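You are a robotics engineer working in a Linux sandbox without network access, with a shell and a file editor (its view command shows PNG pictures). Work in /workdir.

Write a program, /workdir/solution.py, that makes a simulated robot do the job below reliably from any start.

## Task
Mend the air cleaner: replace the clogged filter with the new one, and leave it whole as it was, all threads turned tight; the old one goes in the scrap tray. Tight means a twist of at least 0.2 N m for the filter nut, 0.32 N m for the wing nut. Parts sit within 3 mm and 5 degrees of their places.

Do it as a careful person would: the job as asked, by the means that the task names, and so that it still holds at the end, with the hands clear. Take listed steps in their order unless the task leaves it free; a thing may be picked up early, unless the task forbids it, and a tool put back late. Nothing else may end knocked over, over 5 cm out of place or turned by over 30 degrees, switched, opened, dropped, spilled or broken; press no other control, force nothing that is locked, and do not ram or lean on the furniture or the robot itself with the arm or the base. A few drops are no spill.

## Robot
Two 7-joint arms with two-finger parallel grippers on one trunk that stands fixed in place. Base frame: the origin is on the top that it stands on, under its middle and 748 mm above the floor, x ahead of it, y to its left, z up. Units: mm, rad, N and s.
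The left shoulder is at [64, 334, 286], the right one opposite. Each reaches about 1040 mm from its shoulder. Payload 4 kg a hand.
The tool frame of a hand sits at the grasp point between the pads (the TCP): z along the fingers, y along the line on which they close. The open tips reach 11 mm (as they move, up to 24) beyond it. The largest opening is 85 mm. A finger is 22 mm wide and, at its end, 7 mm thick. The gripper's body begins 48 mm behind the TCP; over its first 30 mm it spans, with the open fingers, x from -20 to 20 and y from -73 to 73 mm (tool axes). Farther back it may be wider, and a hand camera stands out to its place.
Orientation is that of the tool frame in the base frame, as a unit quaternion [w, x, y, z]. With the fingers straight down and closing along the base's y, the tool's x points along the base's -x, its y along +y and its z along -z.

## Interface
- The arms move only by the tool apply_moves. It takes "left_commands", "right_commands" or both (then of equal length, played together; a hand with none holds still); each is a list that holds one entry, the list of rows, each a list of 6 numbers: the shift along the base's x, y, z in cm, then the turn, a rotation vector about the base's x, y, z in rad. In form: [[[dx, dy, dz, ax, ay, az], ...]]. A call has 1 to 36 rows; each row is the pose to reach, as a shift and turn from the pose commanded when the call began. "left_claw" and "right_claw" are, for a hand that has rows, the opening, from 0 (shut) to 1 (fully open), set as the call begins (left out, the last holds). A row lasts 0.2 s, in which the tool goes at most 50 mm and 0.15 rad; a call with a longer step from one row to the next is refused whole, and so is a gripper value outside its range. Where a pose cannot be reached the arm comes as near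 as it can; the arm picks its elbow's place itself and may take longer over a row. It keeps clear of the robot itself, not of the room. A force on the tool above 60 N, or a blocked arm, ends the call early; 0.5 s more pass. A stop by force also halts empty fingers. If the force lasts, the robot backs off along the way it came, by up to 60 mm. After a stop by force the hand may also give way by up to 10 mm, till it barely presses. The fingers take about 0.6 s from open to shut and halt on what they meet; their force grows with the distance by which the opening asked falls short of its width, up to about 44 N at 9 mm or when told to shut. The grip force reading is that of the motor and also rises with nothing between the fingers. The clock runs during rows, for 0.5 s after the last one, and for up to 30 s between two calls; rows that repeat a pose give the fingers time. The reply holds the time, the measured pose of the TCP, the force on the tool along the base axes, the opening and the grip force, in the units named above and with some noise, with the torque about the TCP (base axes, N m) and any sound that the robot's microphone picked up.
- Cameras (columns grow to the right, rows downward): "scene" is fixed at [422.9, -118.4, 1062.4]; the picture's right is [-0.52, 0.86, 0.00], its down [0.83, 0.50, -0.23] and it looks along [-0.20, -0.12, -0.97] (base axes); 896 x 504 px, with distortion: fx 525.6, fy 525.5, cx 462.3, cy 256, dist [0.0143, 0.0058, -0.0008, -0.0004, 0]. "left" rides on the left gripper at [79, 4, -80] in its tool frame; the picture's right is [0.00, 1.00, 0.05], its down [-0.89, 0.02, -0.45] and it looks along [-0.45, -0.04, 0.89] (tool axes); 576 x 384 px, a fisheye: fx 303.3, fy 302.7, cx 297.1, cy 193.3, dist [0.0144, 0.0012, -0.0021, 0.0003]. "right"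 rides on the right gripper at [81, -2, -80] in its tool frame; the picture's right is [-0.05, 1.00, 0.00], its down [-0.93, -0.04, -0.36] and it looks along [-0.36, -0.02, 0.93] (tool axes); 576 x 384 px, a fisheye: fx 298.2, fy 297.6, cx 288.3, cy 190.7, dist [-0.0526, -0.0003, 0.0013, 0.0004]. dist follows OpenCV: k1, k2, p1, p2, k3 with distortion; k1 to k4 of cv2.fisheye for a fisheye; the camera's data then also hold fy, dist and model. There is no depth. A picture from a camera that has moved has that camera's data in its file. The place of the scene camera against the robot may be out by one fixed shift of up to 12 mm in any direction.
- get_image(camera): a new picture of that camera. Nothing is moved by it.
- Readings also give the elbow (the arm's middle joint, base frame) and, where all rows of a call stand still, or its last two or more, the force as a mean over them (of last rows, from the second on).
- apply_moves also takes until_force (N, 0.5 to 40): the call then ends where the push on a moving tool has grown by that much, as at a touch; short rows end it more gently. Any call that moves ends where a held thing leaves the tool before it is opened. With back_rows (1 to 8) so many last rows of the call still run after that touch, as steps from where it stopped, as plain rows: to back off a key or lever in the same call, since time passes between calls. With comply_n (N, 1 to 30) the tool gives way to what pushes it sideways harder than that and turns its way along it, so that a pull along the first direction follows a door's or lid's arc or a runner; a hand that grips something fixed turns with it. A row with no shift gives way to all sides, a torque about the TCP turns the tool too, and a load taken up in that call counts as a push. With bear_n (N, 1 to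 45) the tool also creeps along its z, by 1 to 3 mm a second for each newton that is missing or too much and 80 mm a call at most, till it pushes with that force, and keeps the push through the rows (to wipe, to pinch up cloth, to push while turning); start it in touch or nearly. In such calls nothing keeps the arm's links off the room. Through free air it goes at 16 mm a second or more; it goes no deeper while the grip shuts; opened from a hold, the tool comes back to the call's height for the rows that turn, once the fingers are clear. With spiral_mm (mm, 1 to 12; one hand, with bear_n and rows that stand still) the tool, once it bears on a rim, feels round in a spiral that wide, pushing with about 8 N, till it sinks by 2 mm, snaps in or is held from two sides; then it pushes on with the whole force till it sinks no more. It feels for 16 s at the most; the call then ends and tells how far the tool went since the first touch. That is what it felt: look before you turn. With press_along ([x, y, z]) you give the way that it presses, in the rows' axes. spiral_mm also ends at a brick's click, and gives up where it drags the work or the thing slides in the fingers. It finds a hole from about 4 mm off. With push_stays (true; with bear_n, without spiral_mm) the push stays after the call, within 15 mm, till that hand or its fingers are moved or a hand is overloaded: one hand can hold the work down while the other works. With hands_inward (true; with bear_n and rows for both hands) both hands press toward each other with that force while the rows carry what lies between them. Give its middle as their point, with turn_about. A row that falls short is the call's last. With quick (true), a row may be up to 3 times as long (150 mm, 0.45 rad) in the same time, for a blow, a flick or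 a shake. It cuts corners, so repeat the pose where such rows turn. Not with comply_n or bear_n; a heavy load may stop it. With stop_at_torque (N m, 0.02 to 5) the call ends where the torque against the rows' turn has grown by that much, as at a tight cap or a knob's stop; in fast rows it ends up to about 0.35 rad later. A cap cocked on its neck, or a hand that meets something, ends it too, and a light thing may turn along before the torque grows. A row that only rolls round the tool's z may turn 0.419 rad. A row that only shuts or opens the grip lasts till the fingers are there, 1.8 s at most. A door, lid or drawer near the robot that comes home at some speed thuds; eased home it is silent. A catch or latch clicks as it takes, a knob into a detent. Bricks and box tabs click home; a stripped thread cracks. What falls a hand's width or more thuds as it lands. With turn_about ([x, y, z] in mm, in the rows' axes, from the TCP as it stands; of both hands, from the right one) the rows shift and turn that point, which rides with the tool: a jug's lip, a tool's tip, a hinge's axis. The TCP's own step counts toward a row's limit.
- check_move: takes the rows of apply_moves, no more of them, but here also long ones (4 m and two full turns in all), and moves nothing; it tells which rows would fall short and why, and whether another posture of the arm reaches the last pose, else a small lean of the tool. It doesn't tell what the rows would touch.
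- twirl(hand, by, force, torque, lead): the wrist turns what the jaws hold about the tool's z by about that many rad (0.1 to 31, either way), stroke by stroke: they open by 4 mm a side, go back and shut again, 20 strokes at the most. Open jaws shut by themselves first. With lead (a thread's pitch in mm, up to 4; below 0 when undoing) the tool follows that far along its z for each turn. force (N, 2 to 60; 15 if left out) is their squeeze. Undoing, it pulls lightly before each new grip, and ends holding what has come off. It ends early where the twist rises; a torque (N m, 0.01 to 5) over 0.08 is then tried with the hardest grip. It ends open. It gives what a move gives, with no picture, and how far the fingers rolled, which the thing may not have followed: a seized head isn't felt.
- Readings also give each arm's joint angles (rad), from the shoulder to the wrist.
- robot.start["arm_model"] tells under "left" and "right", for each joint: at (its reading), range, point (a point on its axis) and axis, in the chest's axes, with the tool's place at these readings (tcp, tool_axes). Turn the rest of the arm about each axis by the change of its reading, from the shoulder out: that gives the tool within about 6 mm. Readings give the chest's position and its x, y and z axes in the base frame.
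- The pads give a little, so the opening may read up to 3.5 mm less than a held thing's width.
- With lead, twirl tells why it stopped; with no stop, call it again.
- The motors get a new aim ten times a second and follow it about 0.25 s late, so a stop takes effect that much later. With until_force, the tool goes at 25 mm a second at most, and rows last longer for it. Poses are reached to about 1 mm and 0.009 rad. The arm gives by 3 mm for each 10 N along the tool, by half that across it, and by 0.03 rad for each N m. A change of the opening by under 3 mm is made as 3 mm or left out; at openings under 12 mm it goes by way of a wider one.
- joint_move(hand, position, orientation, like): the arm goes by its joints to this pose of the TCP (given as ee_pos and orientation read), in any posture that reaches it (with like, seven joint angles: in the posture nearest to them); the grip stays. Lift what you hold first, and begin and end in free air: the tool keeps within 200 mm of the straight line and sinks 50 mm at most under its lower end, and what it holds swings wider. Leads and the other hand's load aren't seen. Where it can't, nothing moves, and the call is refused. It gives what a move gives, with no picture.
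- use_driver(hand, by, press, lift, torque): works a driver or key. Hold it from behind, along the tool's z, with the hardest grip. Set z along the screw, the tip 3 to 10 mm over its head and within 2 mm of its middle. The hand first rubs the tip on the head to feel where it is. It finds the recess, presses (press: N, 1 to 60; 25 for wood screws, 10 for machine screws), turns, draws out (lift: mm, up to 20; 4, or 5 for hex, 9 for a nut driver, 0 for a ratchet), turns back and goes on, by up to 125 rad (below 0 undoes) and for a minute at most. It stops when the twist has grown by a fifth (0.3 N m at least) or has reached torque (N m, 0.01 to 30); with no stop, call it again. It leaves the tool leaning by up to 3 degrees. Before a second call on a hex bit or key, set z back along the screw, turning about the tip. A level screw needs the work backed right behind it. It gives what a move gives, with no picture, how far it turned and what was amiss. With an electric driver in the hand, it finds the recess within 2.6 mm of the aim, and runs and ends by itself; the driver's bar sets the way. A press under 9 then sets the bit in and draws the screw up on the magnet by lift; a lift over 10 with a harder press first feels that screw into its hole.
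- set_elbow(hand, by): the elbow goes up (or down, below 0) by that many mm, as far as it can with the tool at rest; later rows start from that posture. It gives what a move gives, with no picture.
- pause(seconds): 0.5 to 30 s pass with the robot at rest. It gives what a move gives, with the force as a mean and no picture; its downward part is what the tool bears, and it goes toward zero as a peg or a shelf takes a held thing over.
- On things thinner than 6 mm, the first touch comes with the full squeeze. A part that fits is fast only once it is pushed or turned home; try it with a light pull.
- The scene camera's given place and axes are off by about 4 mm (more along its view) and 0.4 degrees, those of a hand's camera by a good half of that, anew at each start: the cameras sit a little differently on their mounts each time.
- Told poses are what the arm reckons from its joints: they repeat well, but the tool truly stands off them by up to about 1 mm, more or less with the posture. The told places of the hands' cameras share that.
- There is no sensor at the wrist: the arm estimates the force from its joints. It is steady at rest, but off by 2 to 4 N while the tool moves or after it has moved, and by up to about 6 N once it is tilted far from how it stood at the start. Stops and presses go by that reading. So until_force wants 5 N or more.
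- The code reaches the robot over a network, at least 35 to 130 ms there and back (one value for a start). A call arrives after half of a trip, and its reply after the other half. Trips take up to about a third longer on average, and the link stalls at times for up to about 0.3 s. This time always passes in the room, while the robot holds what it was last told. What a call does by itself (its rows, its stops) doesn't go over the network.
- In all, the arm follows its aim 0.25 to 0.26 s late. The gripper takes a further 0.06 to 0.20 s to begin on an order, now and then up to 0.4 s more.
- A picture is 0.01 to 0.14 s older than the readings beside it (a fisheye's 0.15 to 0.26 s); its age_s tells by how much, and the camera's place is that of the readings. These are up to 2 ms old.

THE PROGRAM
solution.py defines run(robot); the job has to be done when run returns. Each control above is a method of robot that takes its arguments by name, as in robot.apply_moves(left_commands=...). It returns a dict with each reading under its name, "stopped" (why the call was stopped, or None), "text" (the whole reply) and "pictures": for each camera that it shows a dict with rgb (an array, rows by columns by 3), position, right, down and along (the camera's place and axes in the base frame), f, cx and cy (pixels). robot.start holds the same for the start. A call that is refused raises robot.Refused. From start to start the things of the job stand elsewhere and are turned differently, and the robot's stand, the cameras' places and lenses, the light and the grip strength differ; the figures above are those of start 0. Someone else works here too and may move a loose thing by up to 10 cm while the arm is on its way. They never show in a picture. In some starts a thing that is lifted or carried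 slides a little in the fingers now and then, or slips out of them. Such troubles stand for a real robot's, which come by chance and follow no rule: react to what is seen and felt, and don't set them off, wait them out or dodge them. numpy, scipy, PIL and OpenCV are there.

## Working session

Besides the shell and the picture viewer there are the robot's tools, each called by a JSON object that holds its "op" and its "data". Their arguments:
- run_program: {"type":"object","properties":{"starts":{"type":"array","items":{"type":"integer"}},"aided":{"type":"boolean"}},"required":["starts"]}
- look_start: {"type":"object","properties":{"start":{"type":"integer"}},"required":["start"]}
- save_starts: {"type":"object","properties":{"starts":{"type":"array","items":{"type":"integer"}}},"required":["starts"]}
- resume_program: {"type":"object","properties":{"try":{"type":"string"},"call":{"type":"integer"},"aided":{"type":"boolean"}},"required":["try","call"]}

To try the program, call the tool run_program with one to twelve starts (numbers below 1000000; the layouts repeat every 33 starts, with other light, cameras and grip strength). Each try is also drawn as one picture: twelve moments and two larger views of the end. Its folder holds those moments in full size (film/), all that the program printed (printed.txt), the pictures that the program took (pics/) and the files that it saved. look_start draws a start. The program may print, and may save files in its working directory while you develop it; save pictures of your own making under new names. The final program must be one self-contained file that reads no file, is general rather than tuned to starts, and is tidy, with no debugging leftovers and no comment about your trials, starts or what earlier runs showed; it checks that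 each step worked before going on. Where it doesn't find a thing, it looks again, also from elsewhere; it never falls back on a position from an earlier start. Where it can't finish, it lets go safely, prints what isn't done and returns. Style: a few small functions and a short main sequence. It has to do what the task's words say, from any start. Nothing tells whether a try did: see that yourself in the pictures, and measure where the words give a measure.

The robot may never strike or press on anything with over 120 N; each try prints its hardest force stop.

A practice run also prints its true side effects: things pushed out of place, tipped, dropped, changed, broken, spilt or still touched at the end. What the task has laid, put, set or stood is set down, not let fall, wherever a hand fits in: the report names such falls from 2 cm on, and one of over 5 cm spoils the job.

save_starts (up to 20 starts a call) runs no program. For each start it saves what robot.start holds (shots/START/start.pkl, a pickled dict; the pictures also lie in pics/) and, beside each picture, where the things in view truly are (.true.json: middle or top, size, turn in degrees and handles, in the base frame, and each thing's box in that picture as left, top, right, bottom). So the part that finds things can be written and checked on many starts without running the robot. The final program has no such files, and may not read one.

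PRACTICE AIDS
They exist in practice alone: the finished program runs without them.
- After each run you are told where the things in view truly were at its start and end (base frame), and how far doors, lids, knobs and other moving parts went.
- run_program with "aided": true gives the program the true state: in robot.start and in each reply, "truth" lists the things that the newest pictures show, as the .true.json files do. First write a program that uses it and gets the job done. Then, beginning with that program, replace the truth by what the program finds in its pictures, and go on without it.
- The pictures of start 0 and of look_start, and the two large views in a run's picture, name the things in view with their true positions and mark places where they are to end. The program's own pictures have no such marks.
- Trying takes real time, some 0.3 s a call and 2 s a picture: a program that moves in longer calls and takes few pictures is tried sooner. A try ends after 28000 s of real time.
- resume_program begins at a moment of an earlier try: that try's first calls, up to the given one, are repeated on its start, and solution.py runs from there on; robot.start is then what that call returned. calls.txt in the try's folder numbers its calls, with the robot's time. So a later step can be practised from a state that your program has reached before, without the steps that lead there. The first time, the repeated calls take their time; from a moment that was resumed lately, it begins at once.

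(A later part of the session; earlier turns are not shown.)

View /workdir/pics/sheet0.png

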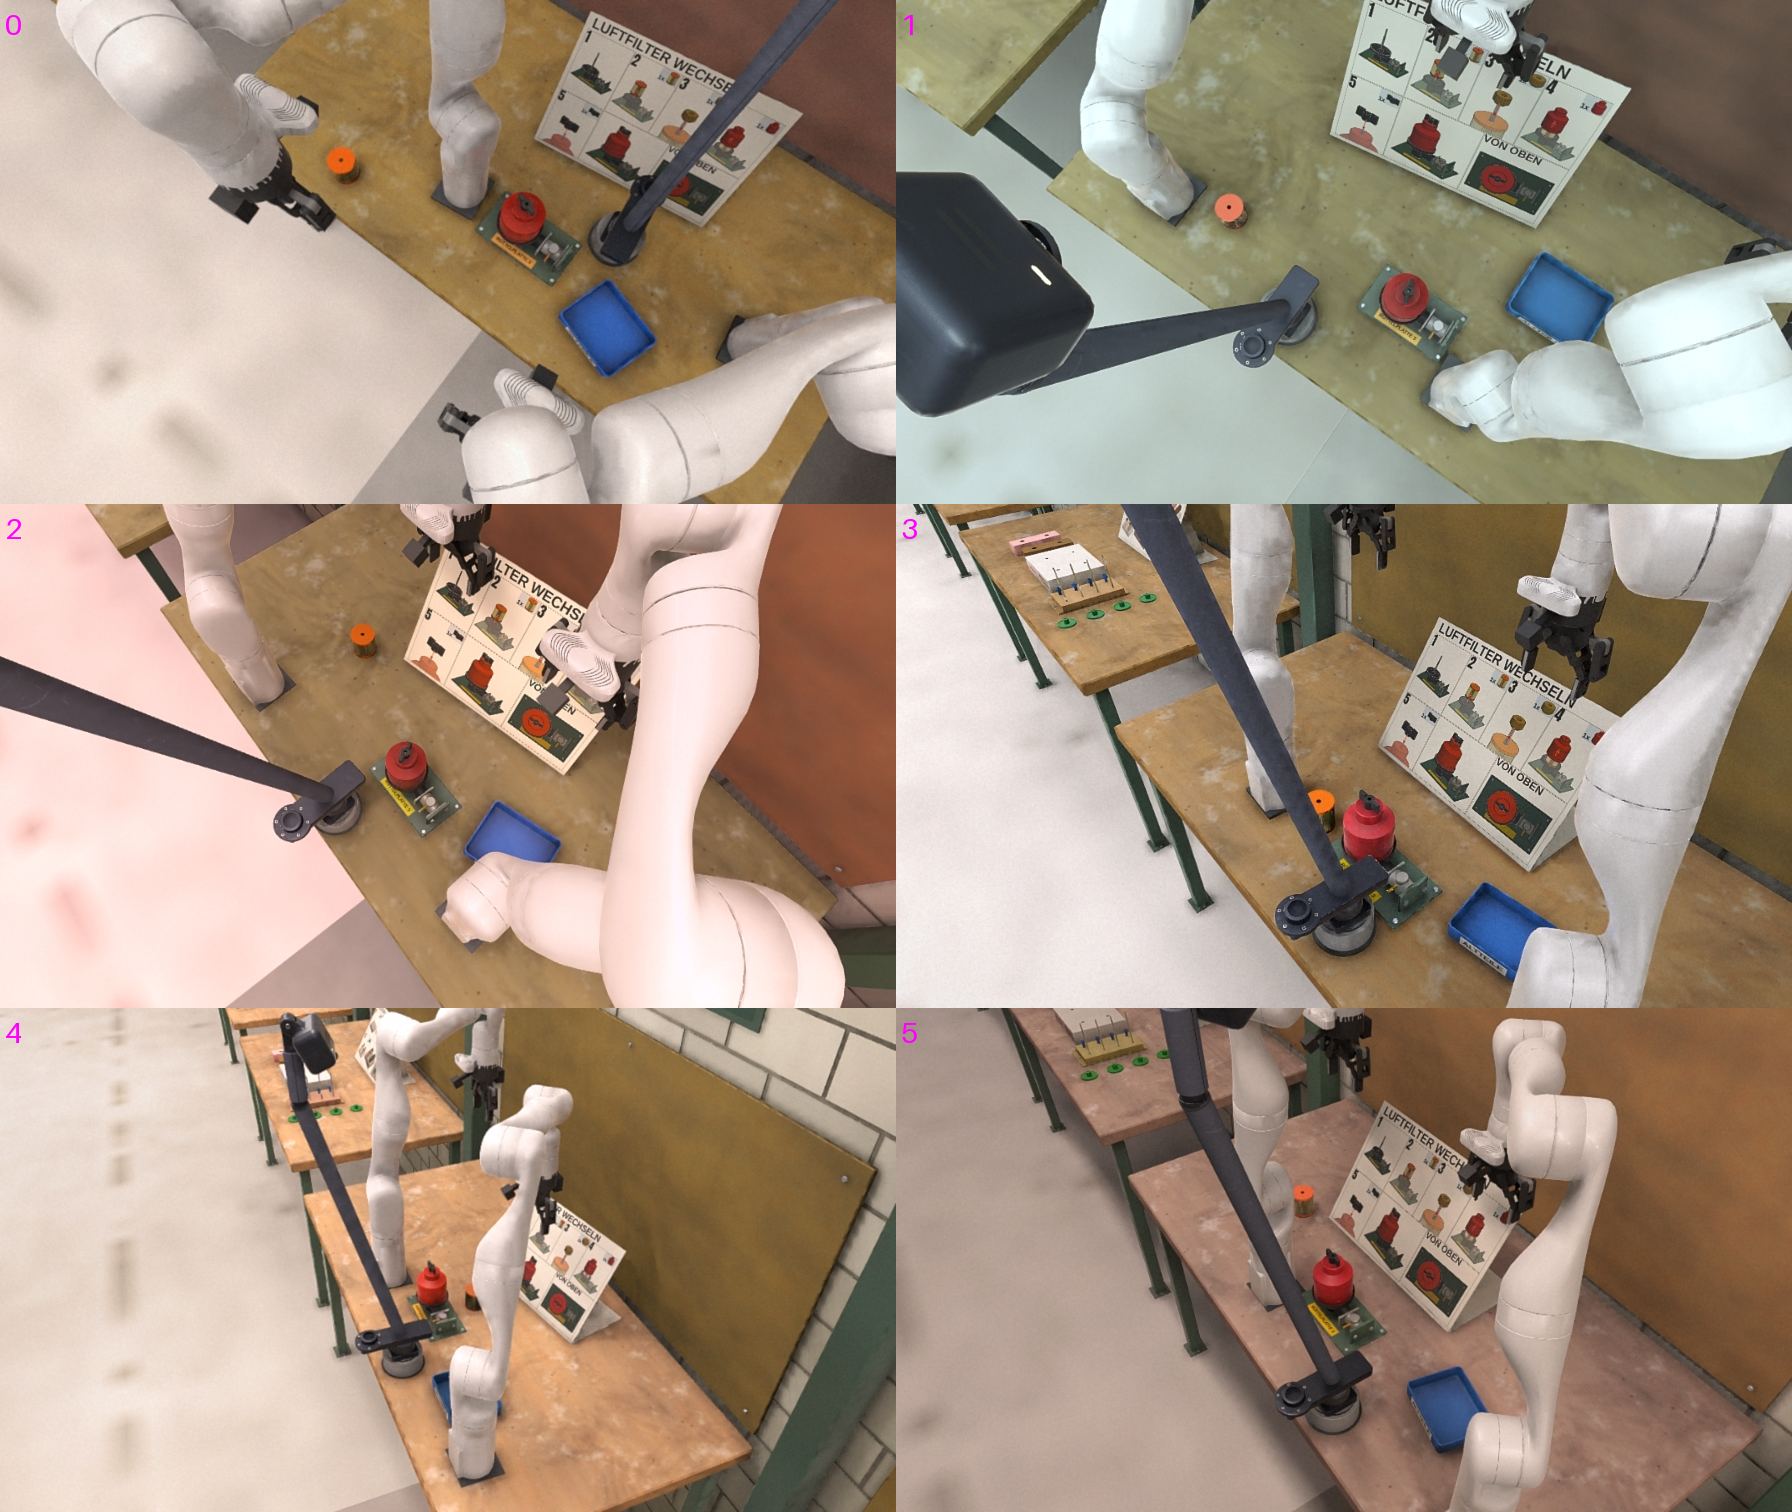

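View /workdir/pics/sheet1.png

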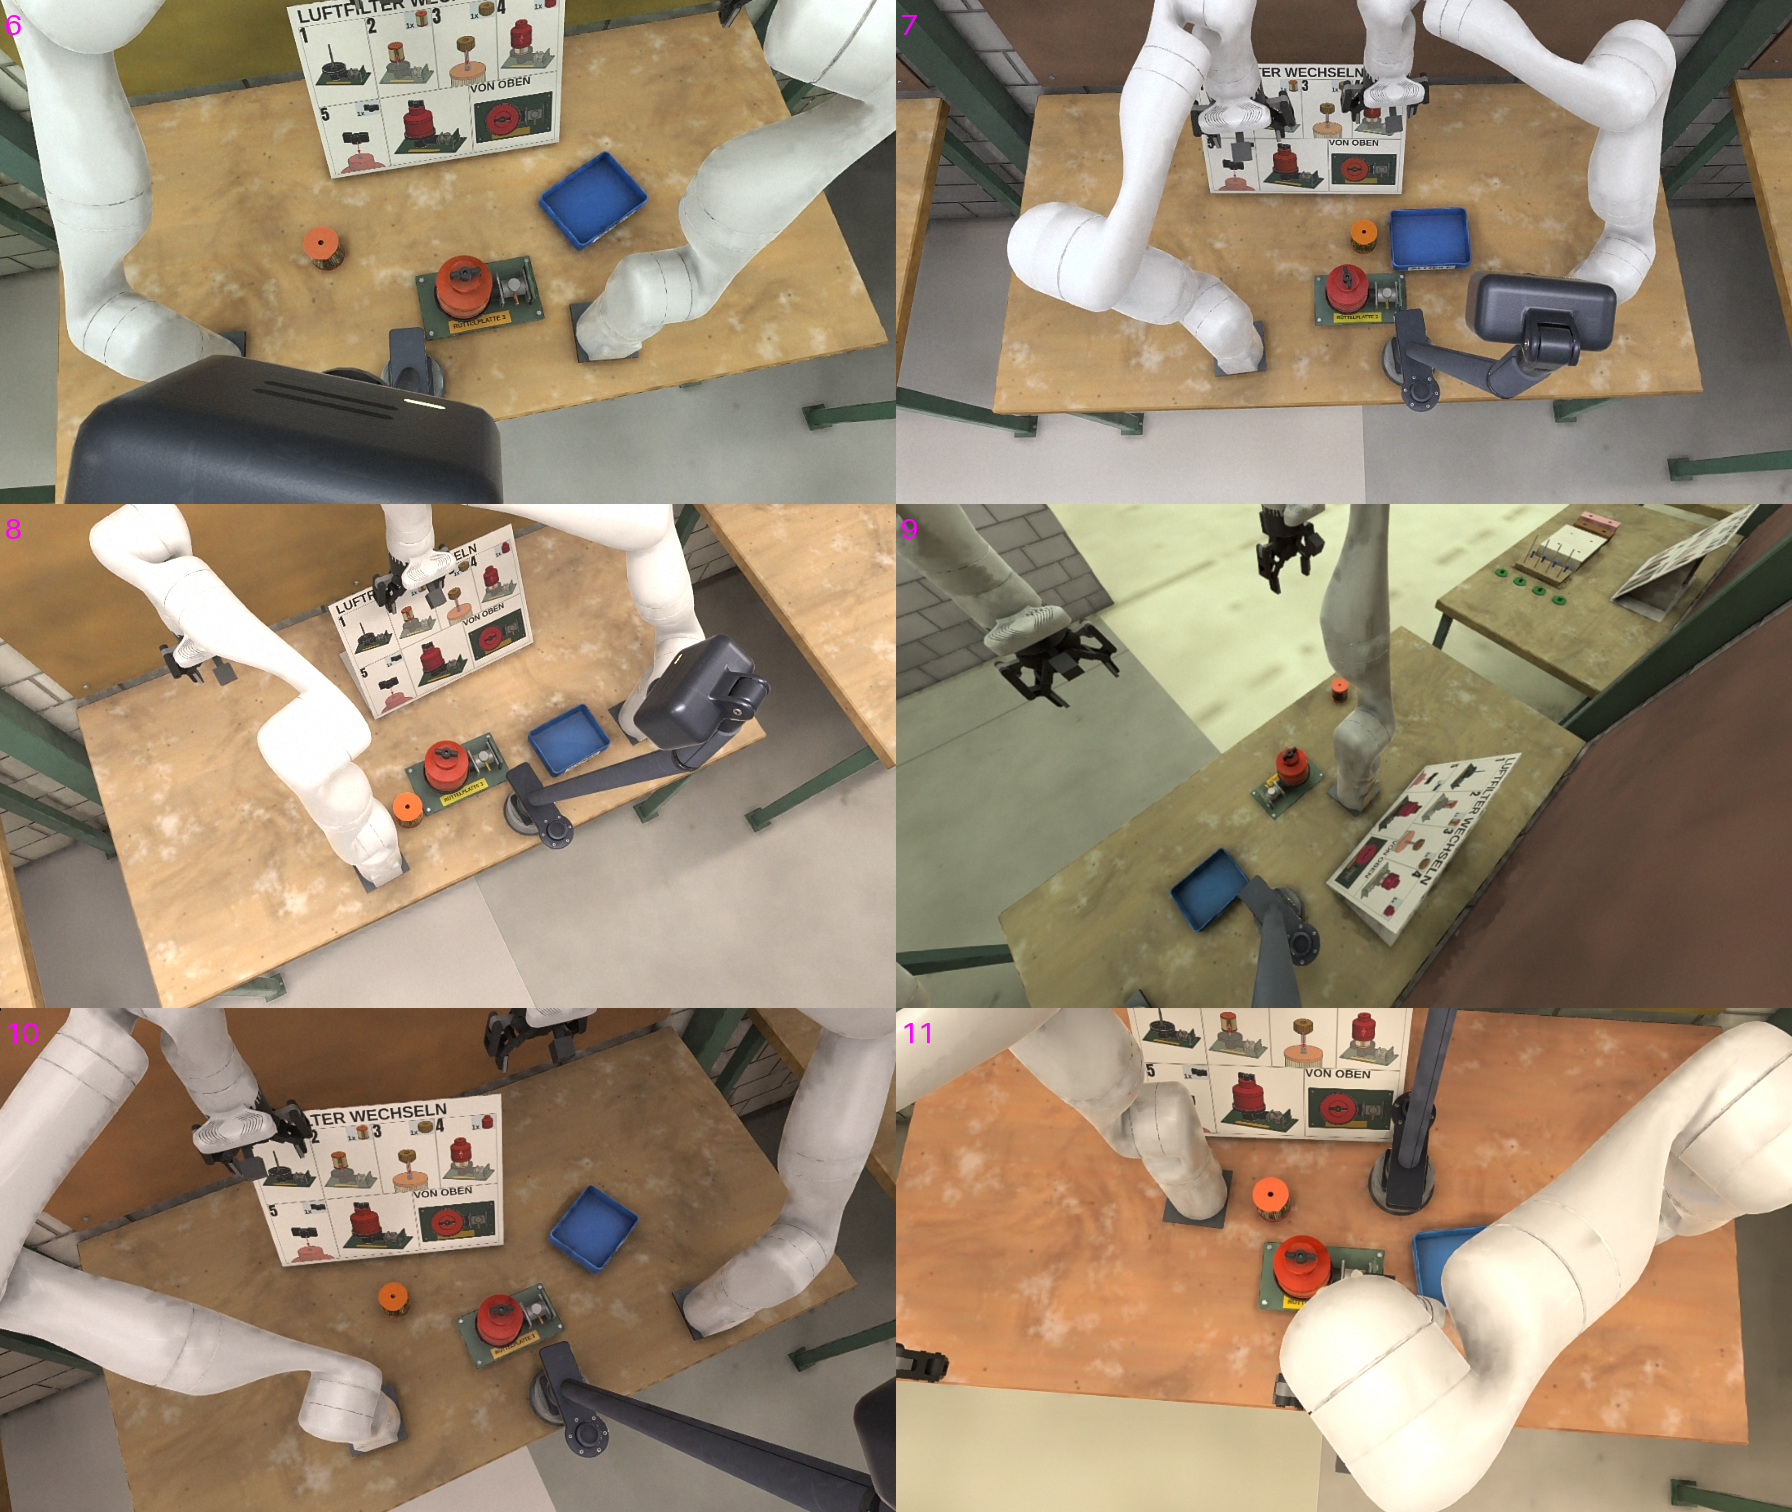

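View /workdir/pics/sheet2.png

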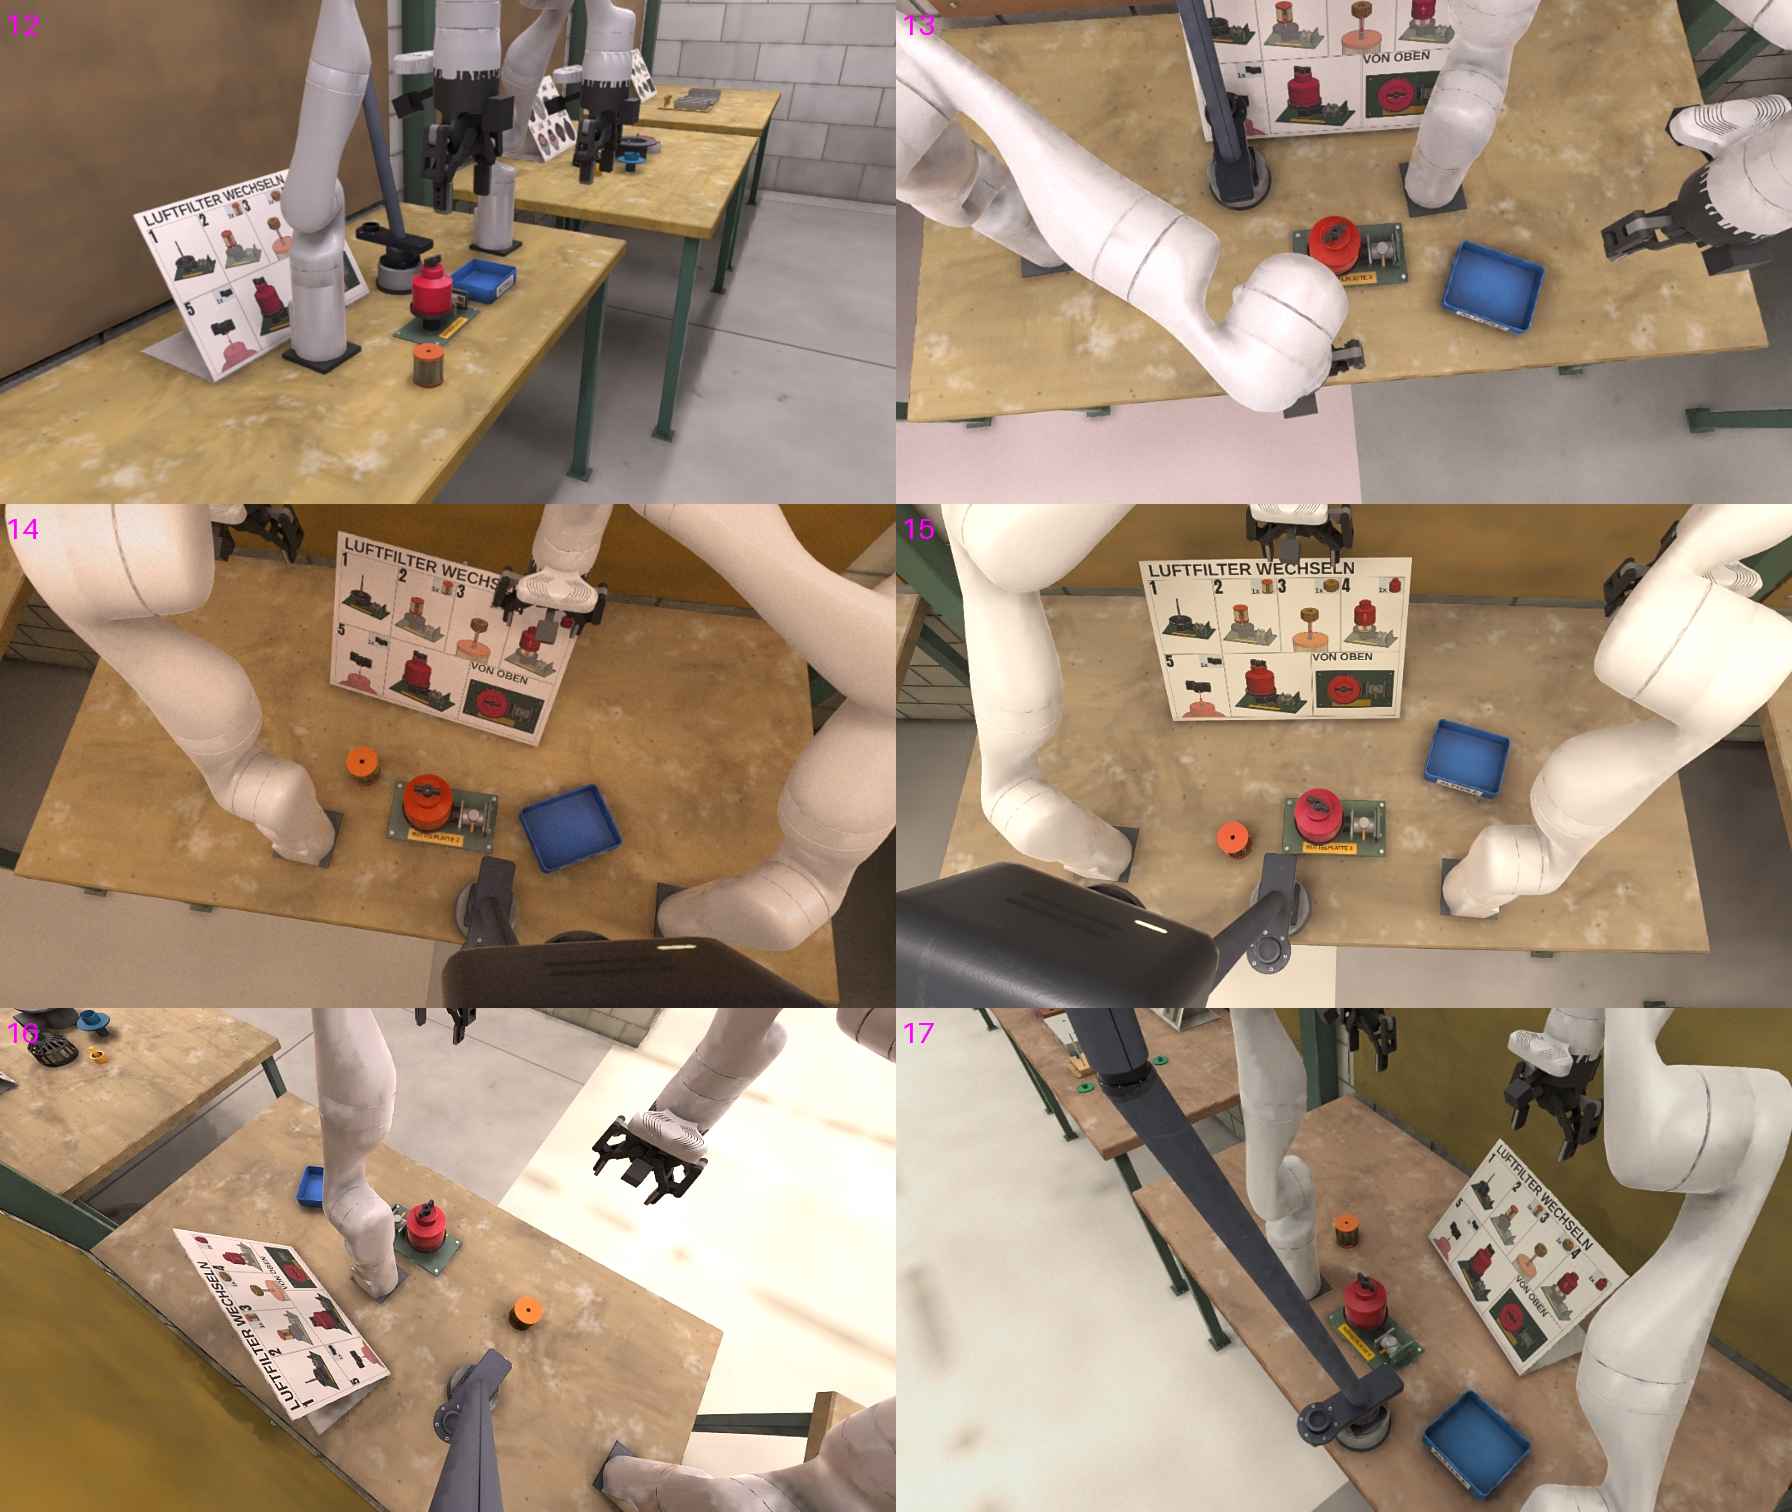

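```bash
cd /workdir; python3 -c "
from PIL import Image
def crop(s,c,box,k):
    a=Image.open(f'shots/{s}/pics/000_{c}.png').crop(box); return a.resize((a.width*k,a.height*k),Image.LANCZOS)
im=Image.new('RGB',(1700,1300))
im.paste(crop(15,'scene',(235,50,525,225),4),(0,0))
im.paste(crop(12,'scene',(385,245,485,395),5),(1170,0))
im.paste(crop(3,'scene',(400,275,555,425),4),(0,700))
import json
t=[t for t in json.load(open('shots/19/pics/000_scene.true.json'))['things'] if t['name']=='filter cover'][0]['box']
im.paste(crop(19,'scene',(t[0]-40,t[1]-25,t[2]+50,t[3]+30),4),(640,750))
im.save('pics/z.png')
"
```

```text
(no output)
```

View /workdir/pics/z.png

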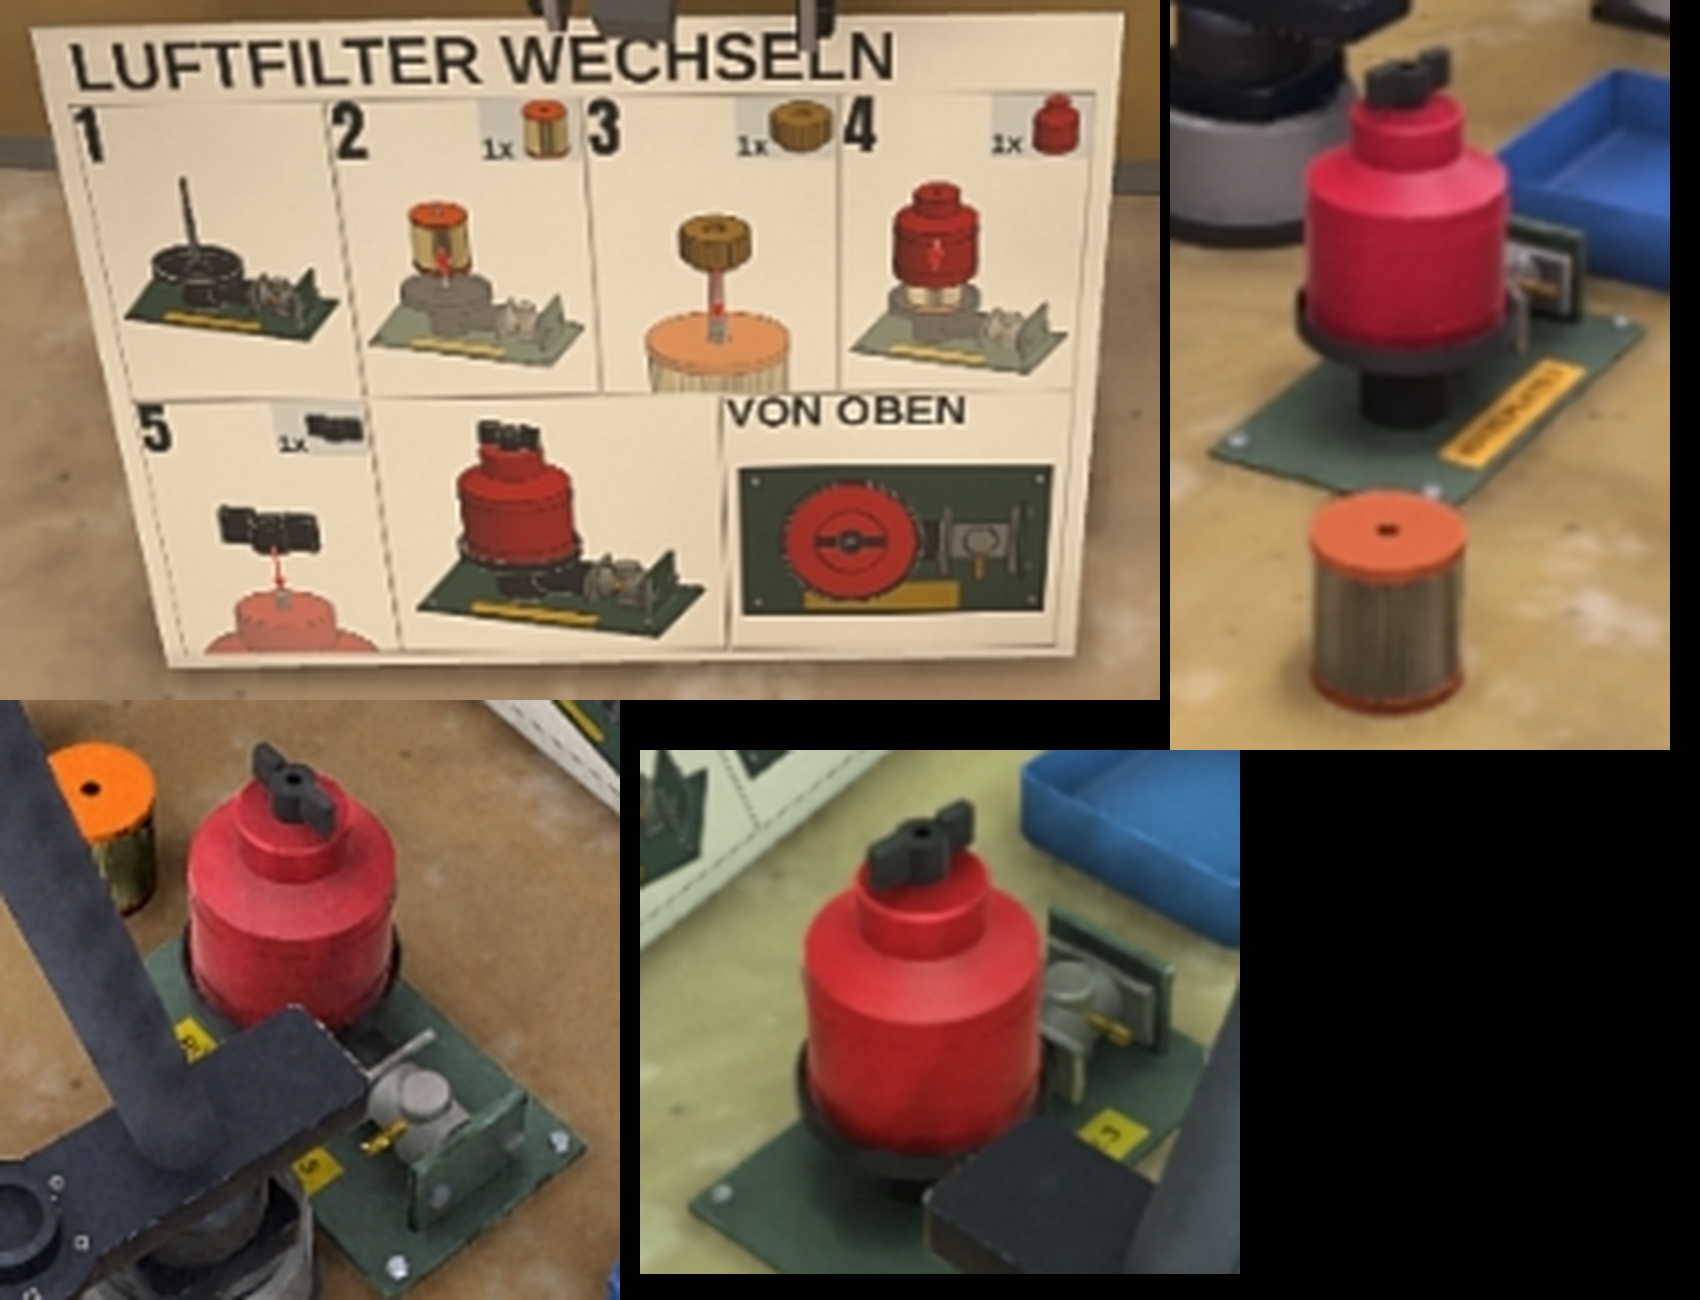

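```bash
cd /workdir; python3 -c "
from PIL import Image, ImageDraw
im=Image.new('RGB',(640*3,360*5))
for i,s in enumerate(range(18,33)):
    a=Image.open(f'/workdir/shots/{s}/pics/000_scene.png').resize((640,360),Image.LANCZOS); ImageDraw.Draw(a).text((5,5),str(s),fill=(255,0,255),font_size=30)
    im.paste(a,((i%3)*640,(i//3)*360))
im.save(f'/workdir/pics/z.png')
import pickle,numpy as np
from scipy.spatial.transform import Rotation as R
np.set_printoptions(precision=2,suppress=True)
for s in range(0,33):
    d=pickle.load(open(f'shots/{s}/start.pkl','rb'))
    out=[]
    for h in ('left','right'):
        q=d[h+'_orientation'];M=R.from_quat(q[1:]+q[:1]).as_matrix();p=d['pictures'][h]
        out+=[(M.T@(p['position']-d[h+'_ee_pos'])).round(),M.T@p['along'],p['f'],p['model'],p['rgb'].shape[:2]]
    print(s,*out,d['pictures']['scene'].get('model'))
"
```

```text
0 [ 79.   1. -79.] [-0.45 -0.04  0.89] 303.3 fisheye (384, 576) [ 81.  -1. -81.] [-0.36 -0.02  0.93] 298.2 fisheye (384, 576) radial
1 [ 80.   1. -84.] [-0.49 -0.02  0.87] 295.6 fisheye (384, 576) [ 80.  -4. -84.] [-0.4  -0.03  0.92] 325.6 fisheye (384, 576) radial
2 [ 80.   2. -84.] [-0.47 -0.03  0.88] 306.0 fisheye (384, 576) [ 80.   2. -84.] [-0.47 -0.05  0.88] 309.9 fisheye (384, 576) radial
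3 [ 79.  -5. -81.] [-0.41 -0.06  0.91] 299.3 fisheye (384, 576) [ 76.  -3. -85.] [-0.46  0.07  0.88] 304.2 fisheye (384, 576) radial
4 [ 81.  -2. -86.] [-0.47 -0.02  0.88] 304.1 fisheye (384, 576) [ 82.  -2. -84.] [-0.48  0.07  0.88] 312.1 fisheye (384, 576) radial
5 [ 80.   2. -81.] [-0.47 -0.06  0.88] 281.2 fisheye (384, 576) [ 78.   3. -87.] [-0.4  -0.07  0.91] 308.7 fisheye (384, 576) radial
6 [ 82.  -6. -81.] [-0.39 -0.05  0.92] 304.4 fisheye (384, 576) [ 81.  -0. -86.] [-0.5   0.06  0.86] 285.8 fisheye (384, 576) radial
7 [ 76.  -7. -81.] [-0.36 -0.05  0.93] 303.5 fisheye (384, 576) [ 80.   5. -83.] [-0.49  0.01  0.87] 299.0 fisheye (384, 576) radial
8 [ 80.  -0. -82.] [-0.5   0.    0.86] 308.2 fisheye (384, 576) [ 80.   3. -82.] [-0.47 -0.04  0.88] 313.5 fisheye (384, 576) radial
9 [ 76.  -4. -82.] [-0.42  0.02  0.91] 294.3 fisheye (384, 576) [ 83.   6. -88.] [-0.36  0.    0.93] 307.7 fisheye (384, 576) radial
10 [ 78.   3. -80.] [-0.4   0.    0.92] 291.5 fisheye (384, 576) [ 84.   3. -87.] [-0.46  0.03  0.89] 321.1 fisheye (384, 576) radial
11 [ 79.  -5. -80.] [-0.48 -0.01  0.88] 289.9 fisheye (384, 576) [ 80.   5. -82.] [-0.43  0.    0.9 ] 315.0 fisheye (384, 576) radial
12 [ 78.  -0. -84.] [-0.37 -0.07  0.93] 313.5 fisheye (384, 576) [ 82.  -4. -84.] [-0.39 -0.01  0.92] 325.1 fisheye (384, 576) radial
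13 [ 80.   1. -86.] [-0.42  0.03  0.91] 315.3 fisheye (384, 576) [ 75.   4. -85.] [-0.5  -0.03  0.86] 276.8 fisheye (384, 576) radial
14 [ 79.   3. -86.] [-0.49 -0.02  0.87] 319.2 fisheye (384, 576) [ 76.   6. -85.] [-0.41 -0.05  0.91] 299.6 fisheye (384, 576) radial
15 [ 78.   1. -84.] [-0.44 -0.06  0.9 ] 288.7 fisheye (384, 576) [ 82.  -3. -84.] [-0.45  0.05  0.89] 315.8 fisheye (384, 576) radial
16 [ 78.  -1. -83.] [-0.4  -0.02  0.92] 289.7 fisheye (384, 576) [ 75.   6. -81.] [-0.44 -0.03  0.9 ] 319.3 fisheye (384, 576) radial
17 [ 81.  -8. -84.] [-0.42  0.    0.91] 314.9 fisheye (384, 576) [ 79.   6. -88.] [-0.37  0.01  0.93] 293.8 fisheye (384, 576) radial
18 [ 82.  -5. -83.] [-0.43 -0.07  0.9 ] 296.0 fisheye (384, 576) [ 76.  -0. -86.] [-0.43 -0.01  0.9 ] 311.8 fisheye (384, 576) radial
19 [ 83.  -6. -81.] [-0.38 -0.03  0.92] 289.1 fisheye (384, 576) [ 79.   3. -85.] [-0.48  0.03  0.88] 309.3 fisheye (384, 576) radial
20 [ 84.   0. -85.] [-0.39  0.07  0.92] 314.5 fisheye (384, 576) [ 79.   3. -82.] [-0.4   0.06  0.91] 319.2 fisheye (384, 576) radial
21 [ 79.  -1. -81.] [-0.43 -0.06  0.9 ] 313.9 fisheye (384, 576) [ 81.  -1. -85.] [-0.43 -0.06  0.9 ] 304.4 fisheye (384, 576) radial
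22 [ 79.  -7. -84.] [-0.37  0.05  0.93] 299.7 fisheye (384, 576) [ 82.   1. -85.] [-0.49  0.02  0.87] 301.2 fisheye (384, 576) radial
23 [ 81.  -5. -85.] [-0.49  0.06  0.87] 298.2 fisheye (384, 576) [ 81.  -2. -85.] [-0.49  0.01  0.87] 309.0 fisheye (384, 576) radial
24 [ 76.   2. -82.] [-0.49 -0.06  0.87] 318.7 fisheye (384, 576) [ 73.   2. -81.] [-0.39  0.03  0.92] 309.5 fisheye (384, 576) radial
25 [ 80.   0. -80.] [-0.42  0.05  0.91] 288.6 fisheye (384, 576) [ 82.  -1. -82.] [-0.47 -0.02  0.88] 302.7 fisheye (384, 576) radial
26 [ 79.   2. -85.] [-0.46 -0.01  0.89] 288.9 fisheye (384, 576) [ 81.   2. -85.] [-0.44 -0.01  0.9 ] 315.1 fisheye (384, 576) radial
27 [ 79.   2. -82.] [-0.42  0.02  0.91] 304.5 fisheye (384, 576) [ 75.  -3. -81.] [-0.4  -0.06  0.91] 304.5 fisheye (384, 576) radial
28 [ 81.   0. -82.] [-0.5  -0.04  0.86] 303.5 fisheye (384, 576) [ 76.   6. -88.] [-0.48 -0.06  0.87] 292.7 fisheye (384, 576) radial
29 [ 74.  -4. -80.] [-0.44 -0.01  0.9 ] 302.9 fisheye (384, 576) [ 74.  -1. -81.] [-0.43 -0.04  0.9 ] 305.1 fisheye (384, 576) radial
30 [ 83.   3. -86.] [-0.41 -0.01  0.91] 307.8 fisheye (384, 576) [ 78.   5. -86.] [-0.39 -0.03  0.92] 300.6 fisheye (384, 576) radial
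31 [ 84.  -5. -85.] [-0.39  0.02  0.92] 291.1 fisheye (384, 576) [ 83.   7. -83.] [-0.47  0.03  0.88] 310.0 fisheye (384, 576) radial
32 [ 80.  -3. -81.] [-0.39  0.05  0.92] 313.9 fisheye (384, 576) [ 74.   0. -86.] [-0.39  0.05  0.92] 309.4 fisheye (384, 576) radial
```

View /workdir/pics/z.png

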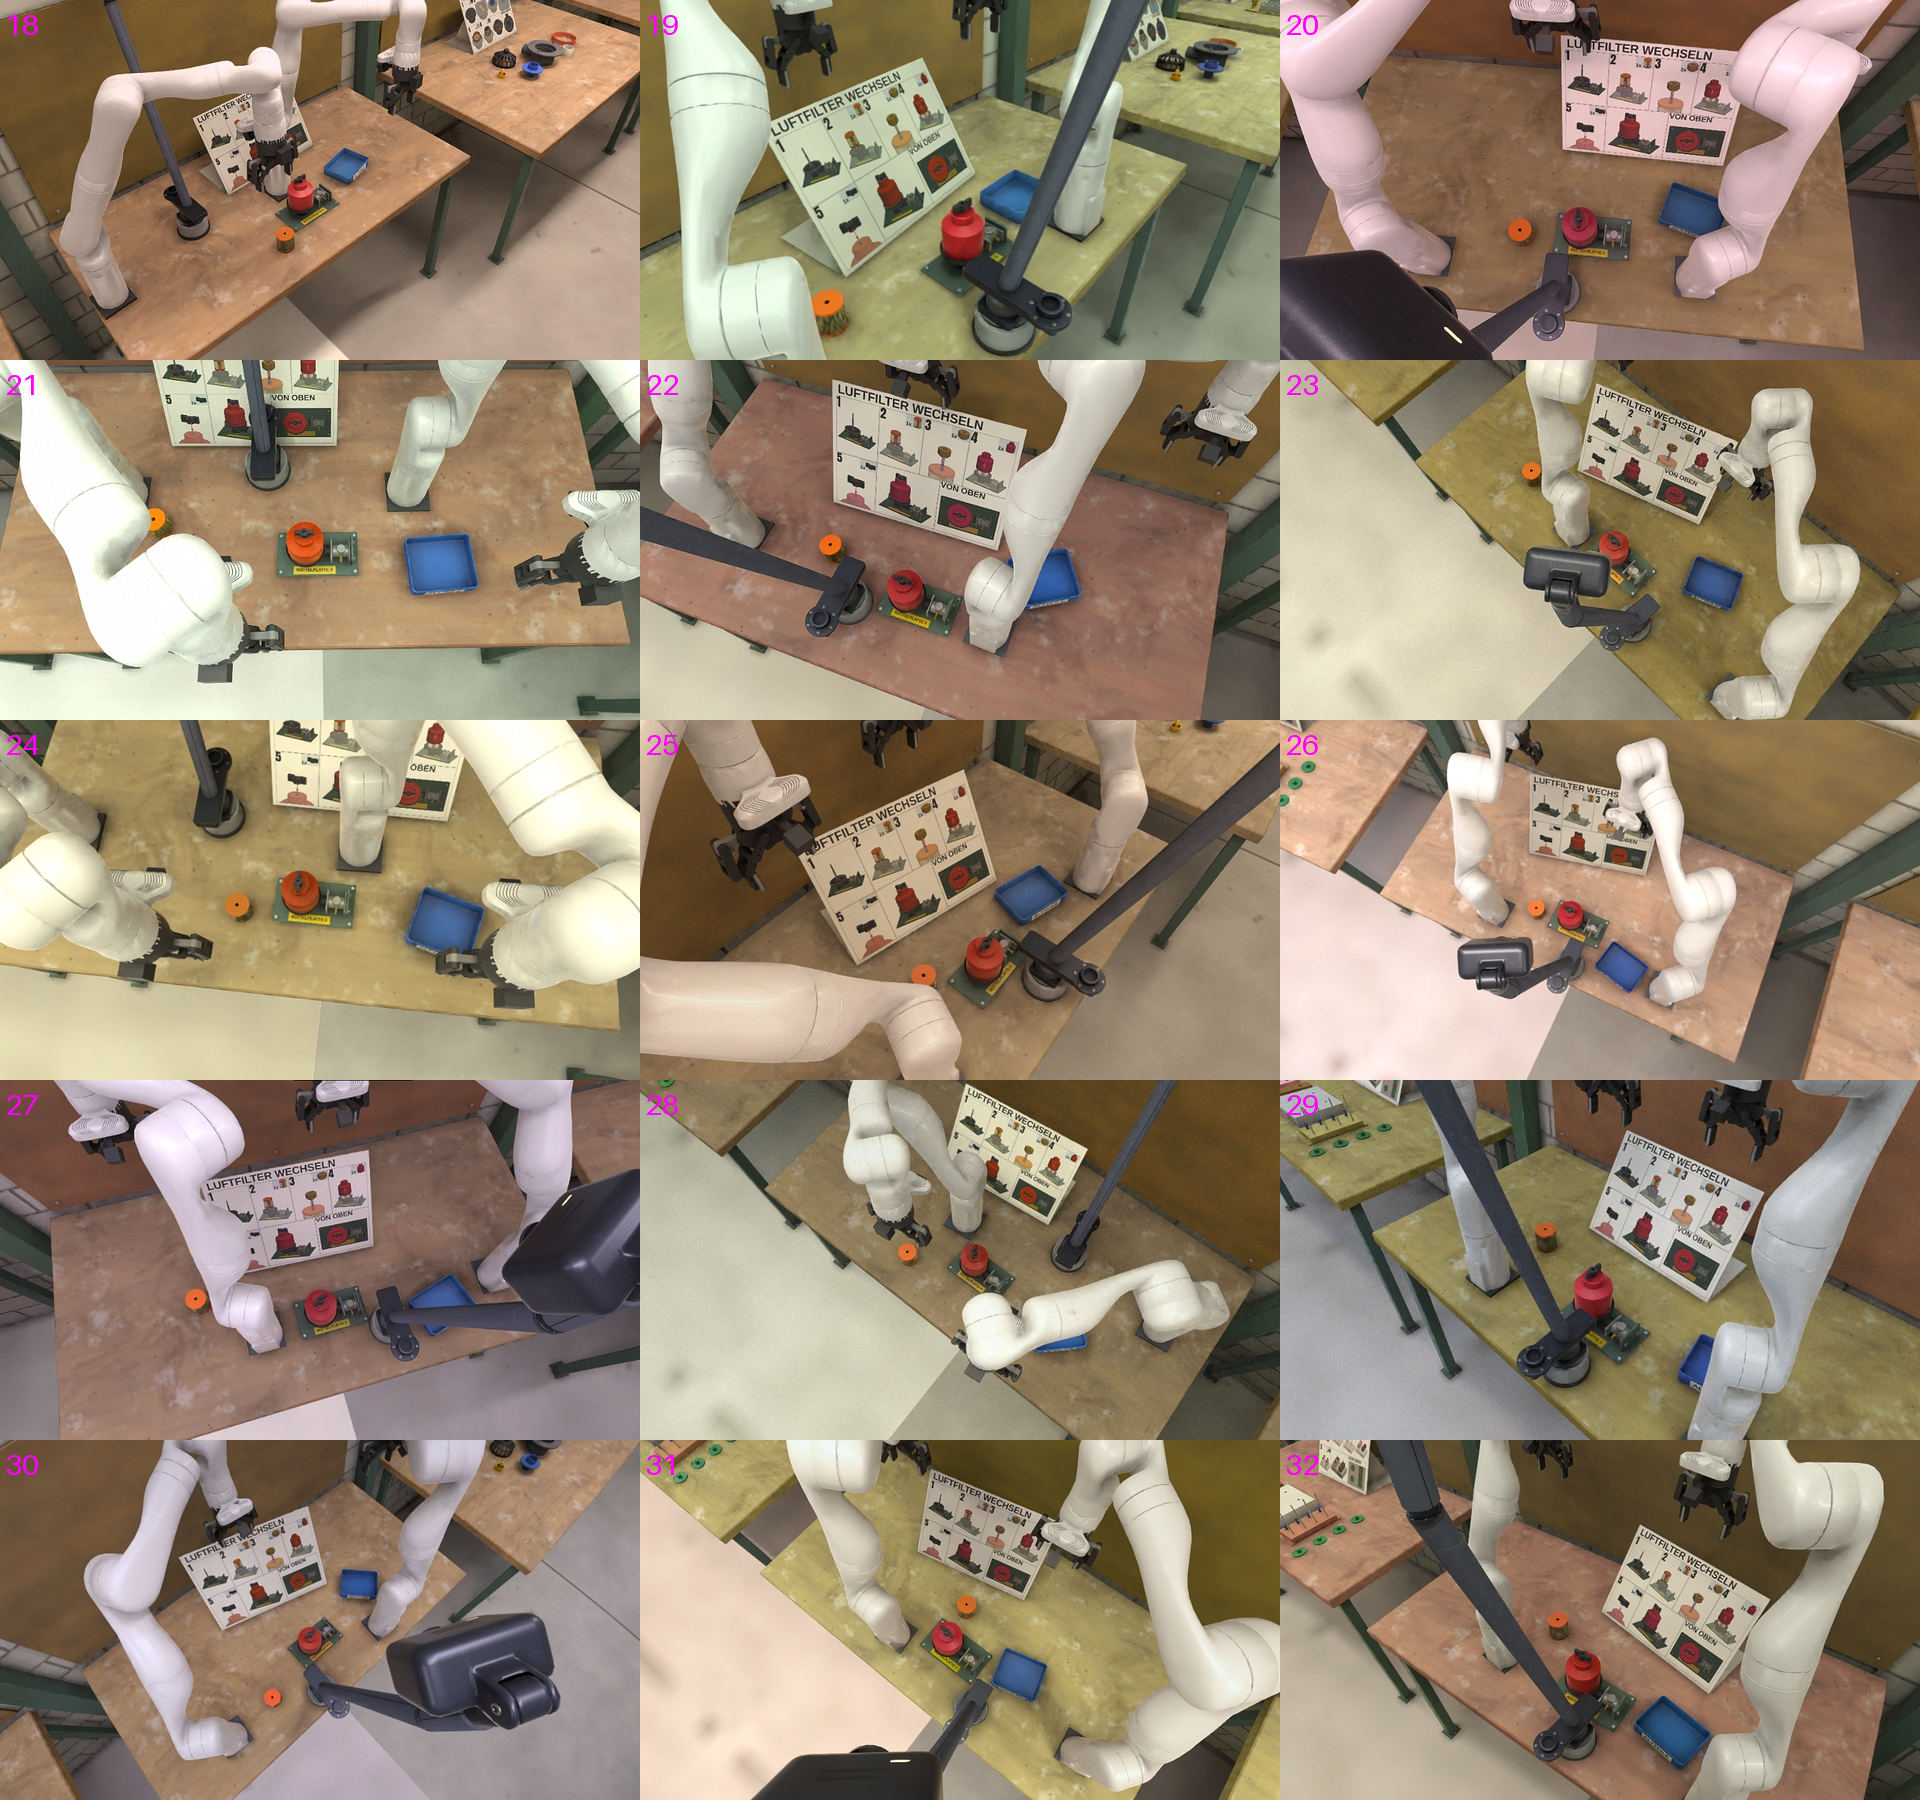

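```bash
mkdir -p /workdir/dev; cd /workdir; cat > dev/base.py <<'EOF'
import numpy as np, time
from scipy.spatial.transform import Rotation as Rot
np.set_printoptions(precision=2, suppress=True, linewidth=200)

def down(yaw):
    """tool x (camera side) along base direction yaw"""
    c, s = np.cos(yaw), np.sin(yaw)
    return np.array([[c, s, 0], [s, -c, 0], [0, 0, -1.0]])

class Arm:
    def __init__(s, robot, name):
        s.robot, s.name, s.r = robot, name, robot.start
    def g(s, k): return np.array(s.r[s.name + '_' + k])
    @property
    def pos(s): return s.g('ee_pos')
    @property
    def R(s):
        q = s.g('orientation'); return Rot.from_quat([*q[1:], q[0]]).as_matrix()
    @property
    def yaw(s): return np.arctan2(s.R[1, 0], s.R[0, 0])
    def show(s, tag=''):
        r = s.r
        extra = [l for l in r['text'].split('\n') if not l.startswith(('left_', 'right_', 'chest', 'clock'))]
        print(f"{tag} t={r['clock']} p={s.pos} yaw={s.yaw:.2f} F={s.g('contact_force')} T={s.g('ft_torque')} w={s.g('grip_width')} gf={s.g('finger_force')} q={s.g('joint angles')} {r['stopped']} {extra}")
    def rows(s, rows, claw=None, tag='', **kw):
        a = {s.name + '_commands': [[[float(v) for v in r] for r in rows]]}
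        if claw is not None: a[s.name + '_claw'] = float(claw)
        s.r = s.robot.apply_moves(**a, **kw); s.show(tag); return s.r
    def go(s, p, yaw=None, claw=None, step=40, turn=None, tag='go', **kw):
        d = np.array(p, float) - s.pos
        if turn is None:
            turn = 0 if yaw is None else (yaw - s.yaw + np.pi) % (2 * np.pi) - np.pi
        n = int(max(1, np.ceil(np.linalg.norm(d) / step), np.ceil(abs(turn) / 0.13)))
        if n > 36:
            s.go(s.pos + d / 2, turn=turn / 2, claw=claw, step=step, **kw)
            return s.go(p, turn=turn / 2, step=step, **kw)
        y0, R0 = s.yaw, s.R
        rows = [[*(d * k / n / 10), *Rot.from_matrix(down(y0 + turn * k / n) @ R0.T).as_rotvec()] for k in range(1, n + 1)]
        return s.rows(rows, claw, tag, **kw)
    def roll(s, a, dz=0, rate=0.4, **kw):
        n = int(np.ceil(abs(a) / rate))
        return s.rows([[0, 0, dz * k / n / 10, 0, 0, a * k / n] for k in range(1, n + 1)], tag='roll', **kw)
    def grip(s, w, **kw): return s.rows([[0] * 6], w / 85, tag='grip', **kw)
    def pic(s):
        r = s.robot.get_image(camera=s.name); return r
def things(r): return {t['name']: t for t in r.get('truth', [])}
EOF
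cat dev/base.py > solution.py; cat >> solution.py <<'EOF'
def run(robot):
    print(robot.start['truth'])
    T = things(robot.start)
    a = Arm(robot, 'right')
    w = T['wing nut']; c = np.array(w['centre']); top = w['foot_top_z'][1]
    a.go([300, -300, 330])
    a.go([c[0]+30, c[1], 300], turn=-1.5)
    a.go([c[0], c[1], top + 40])
    r = a.pic(); print(r.keys(), r['text'], r['truth'])
    for i in range(3):
        print(robot.check_move(right_commands=[[[0,0,0,0,0,-0.7],[0,0,0,0,0,-1.4]]])['text'])
        a.roll(-1.2)
        a.pic()
    wy = np.radians(w['yaw'])
    a.go([c[0], c[1], top + 40], turn=(wy - np.pi - a.yaw + np.pi) % (2*np.pi) - np.pi, claw=0.5)
    a.go([c[0], c[1], top + 5])
    a.pic()
    a.grip(0)
    a.pic()
    robot.get_image(camera='scene')
    for i in range(6):
        a.roll(np.pi/6, rate=0.2)
    r = a.pic(); print(r['truth'])
    a.r = robot.twirl(hand='right', by=-6.3, lead=-1.0); a.show('twirl')
    r = a.pic(); print(r['truth'])
EOF
```

```text
(no output)
```

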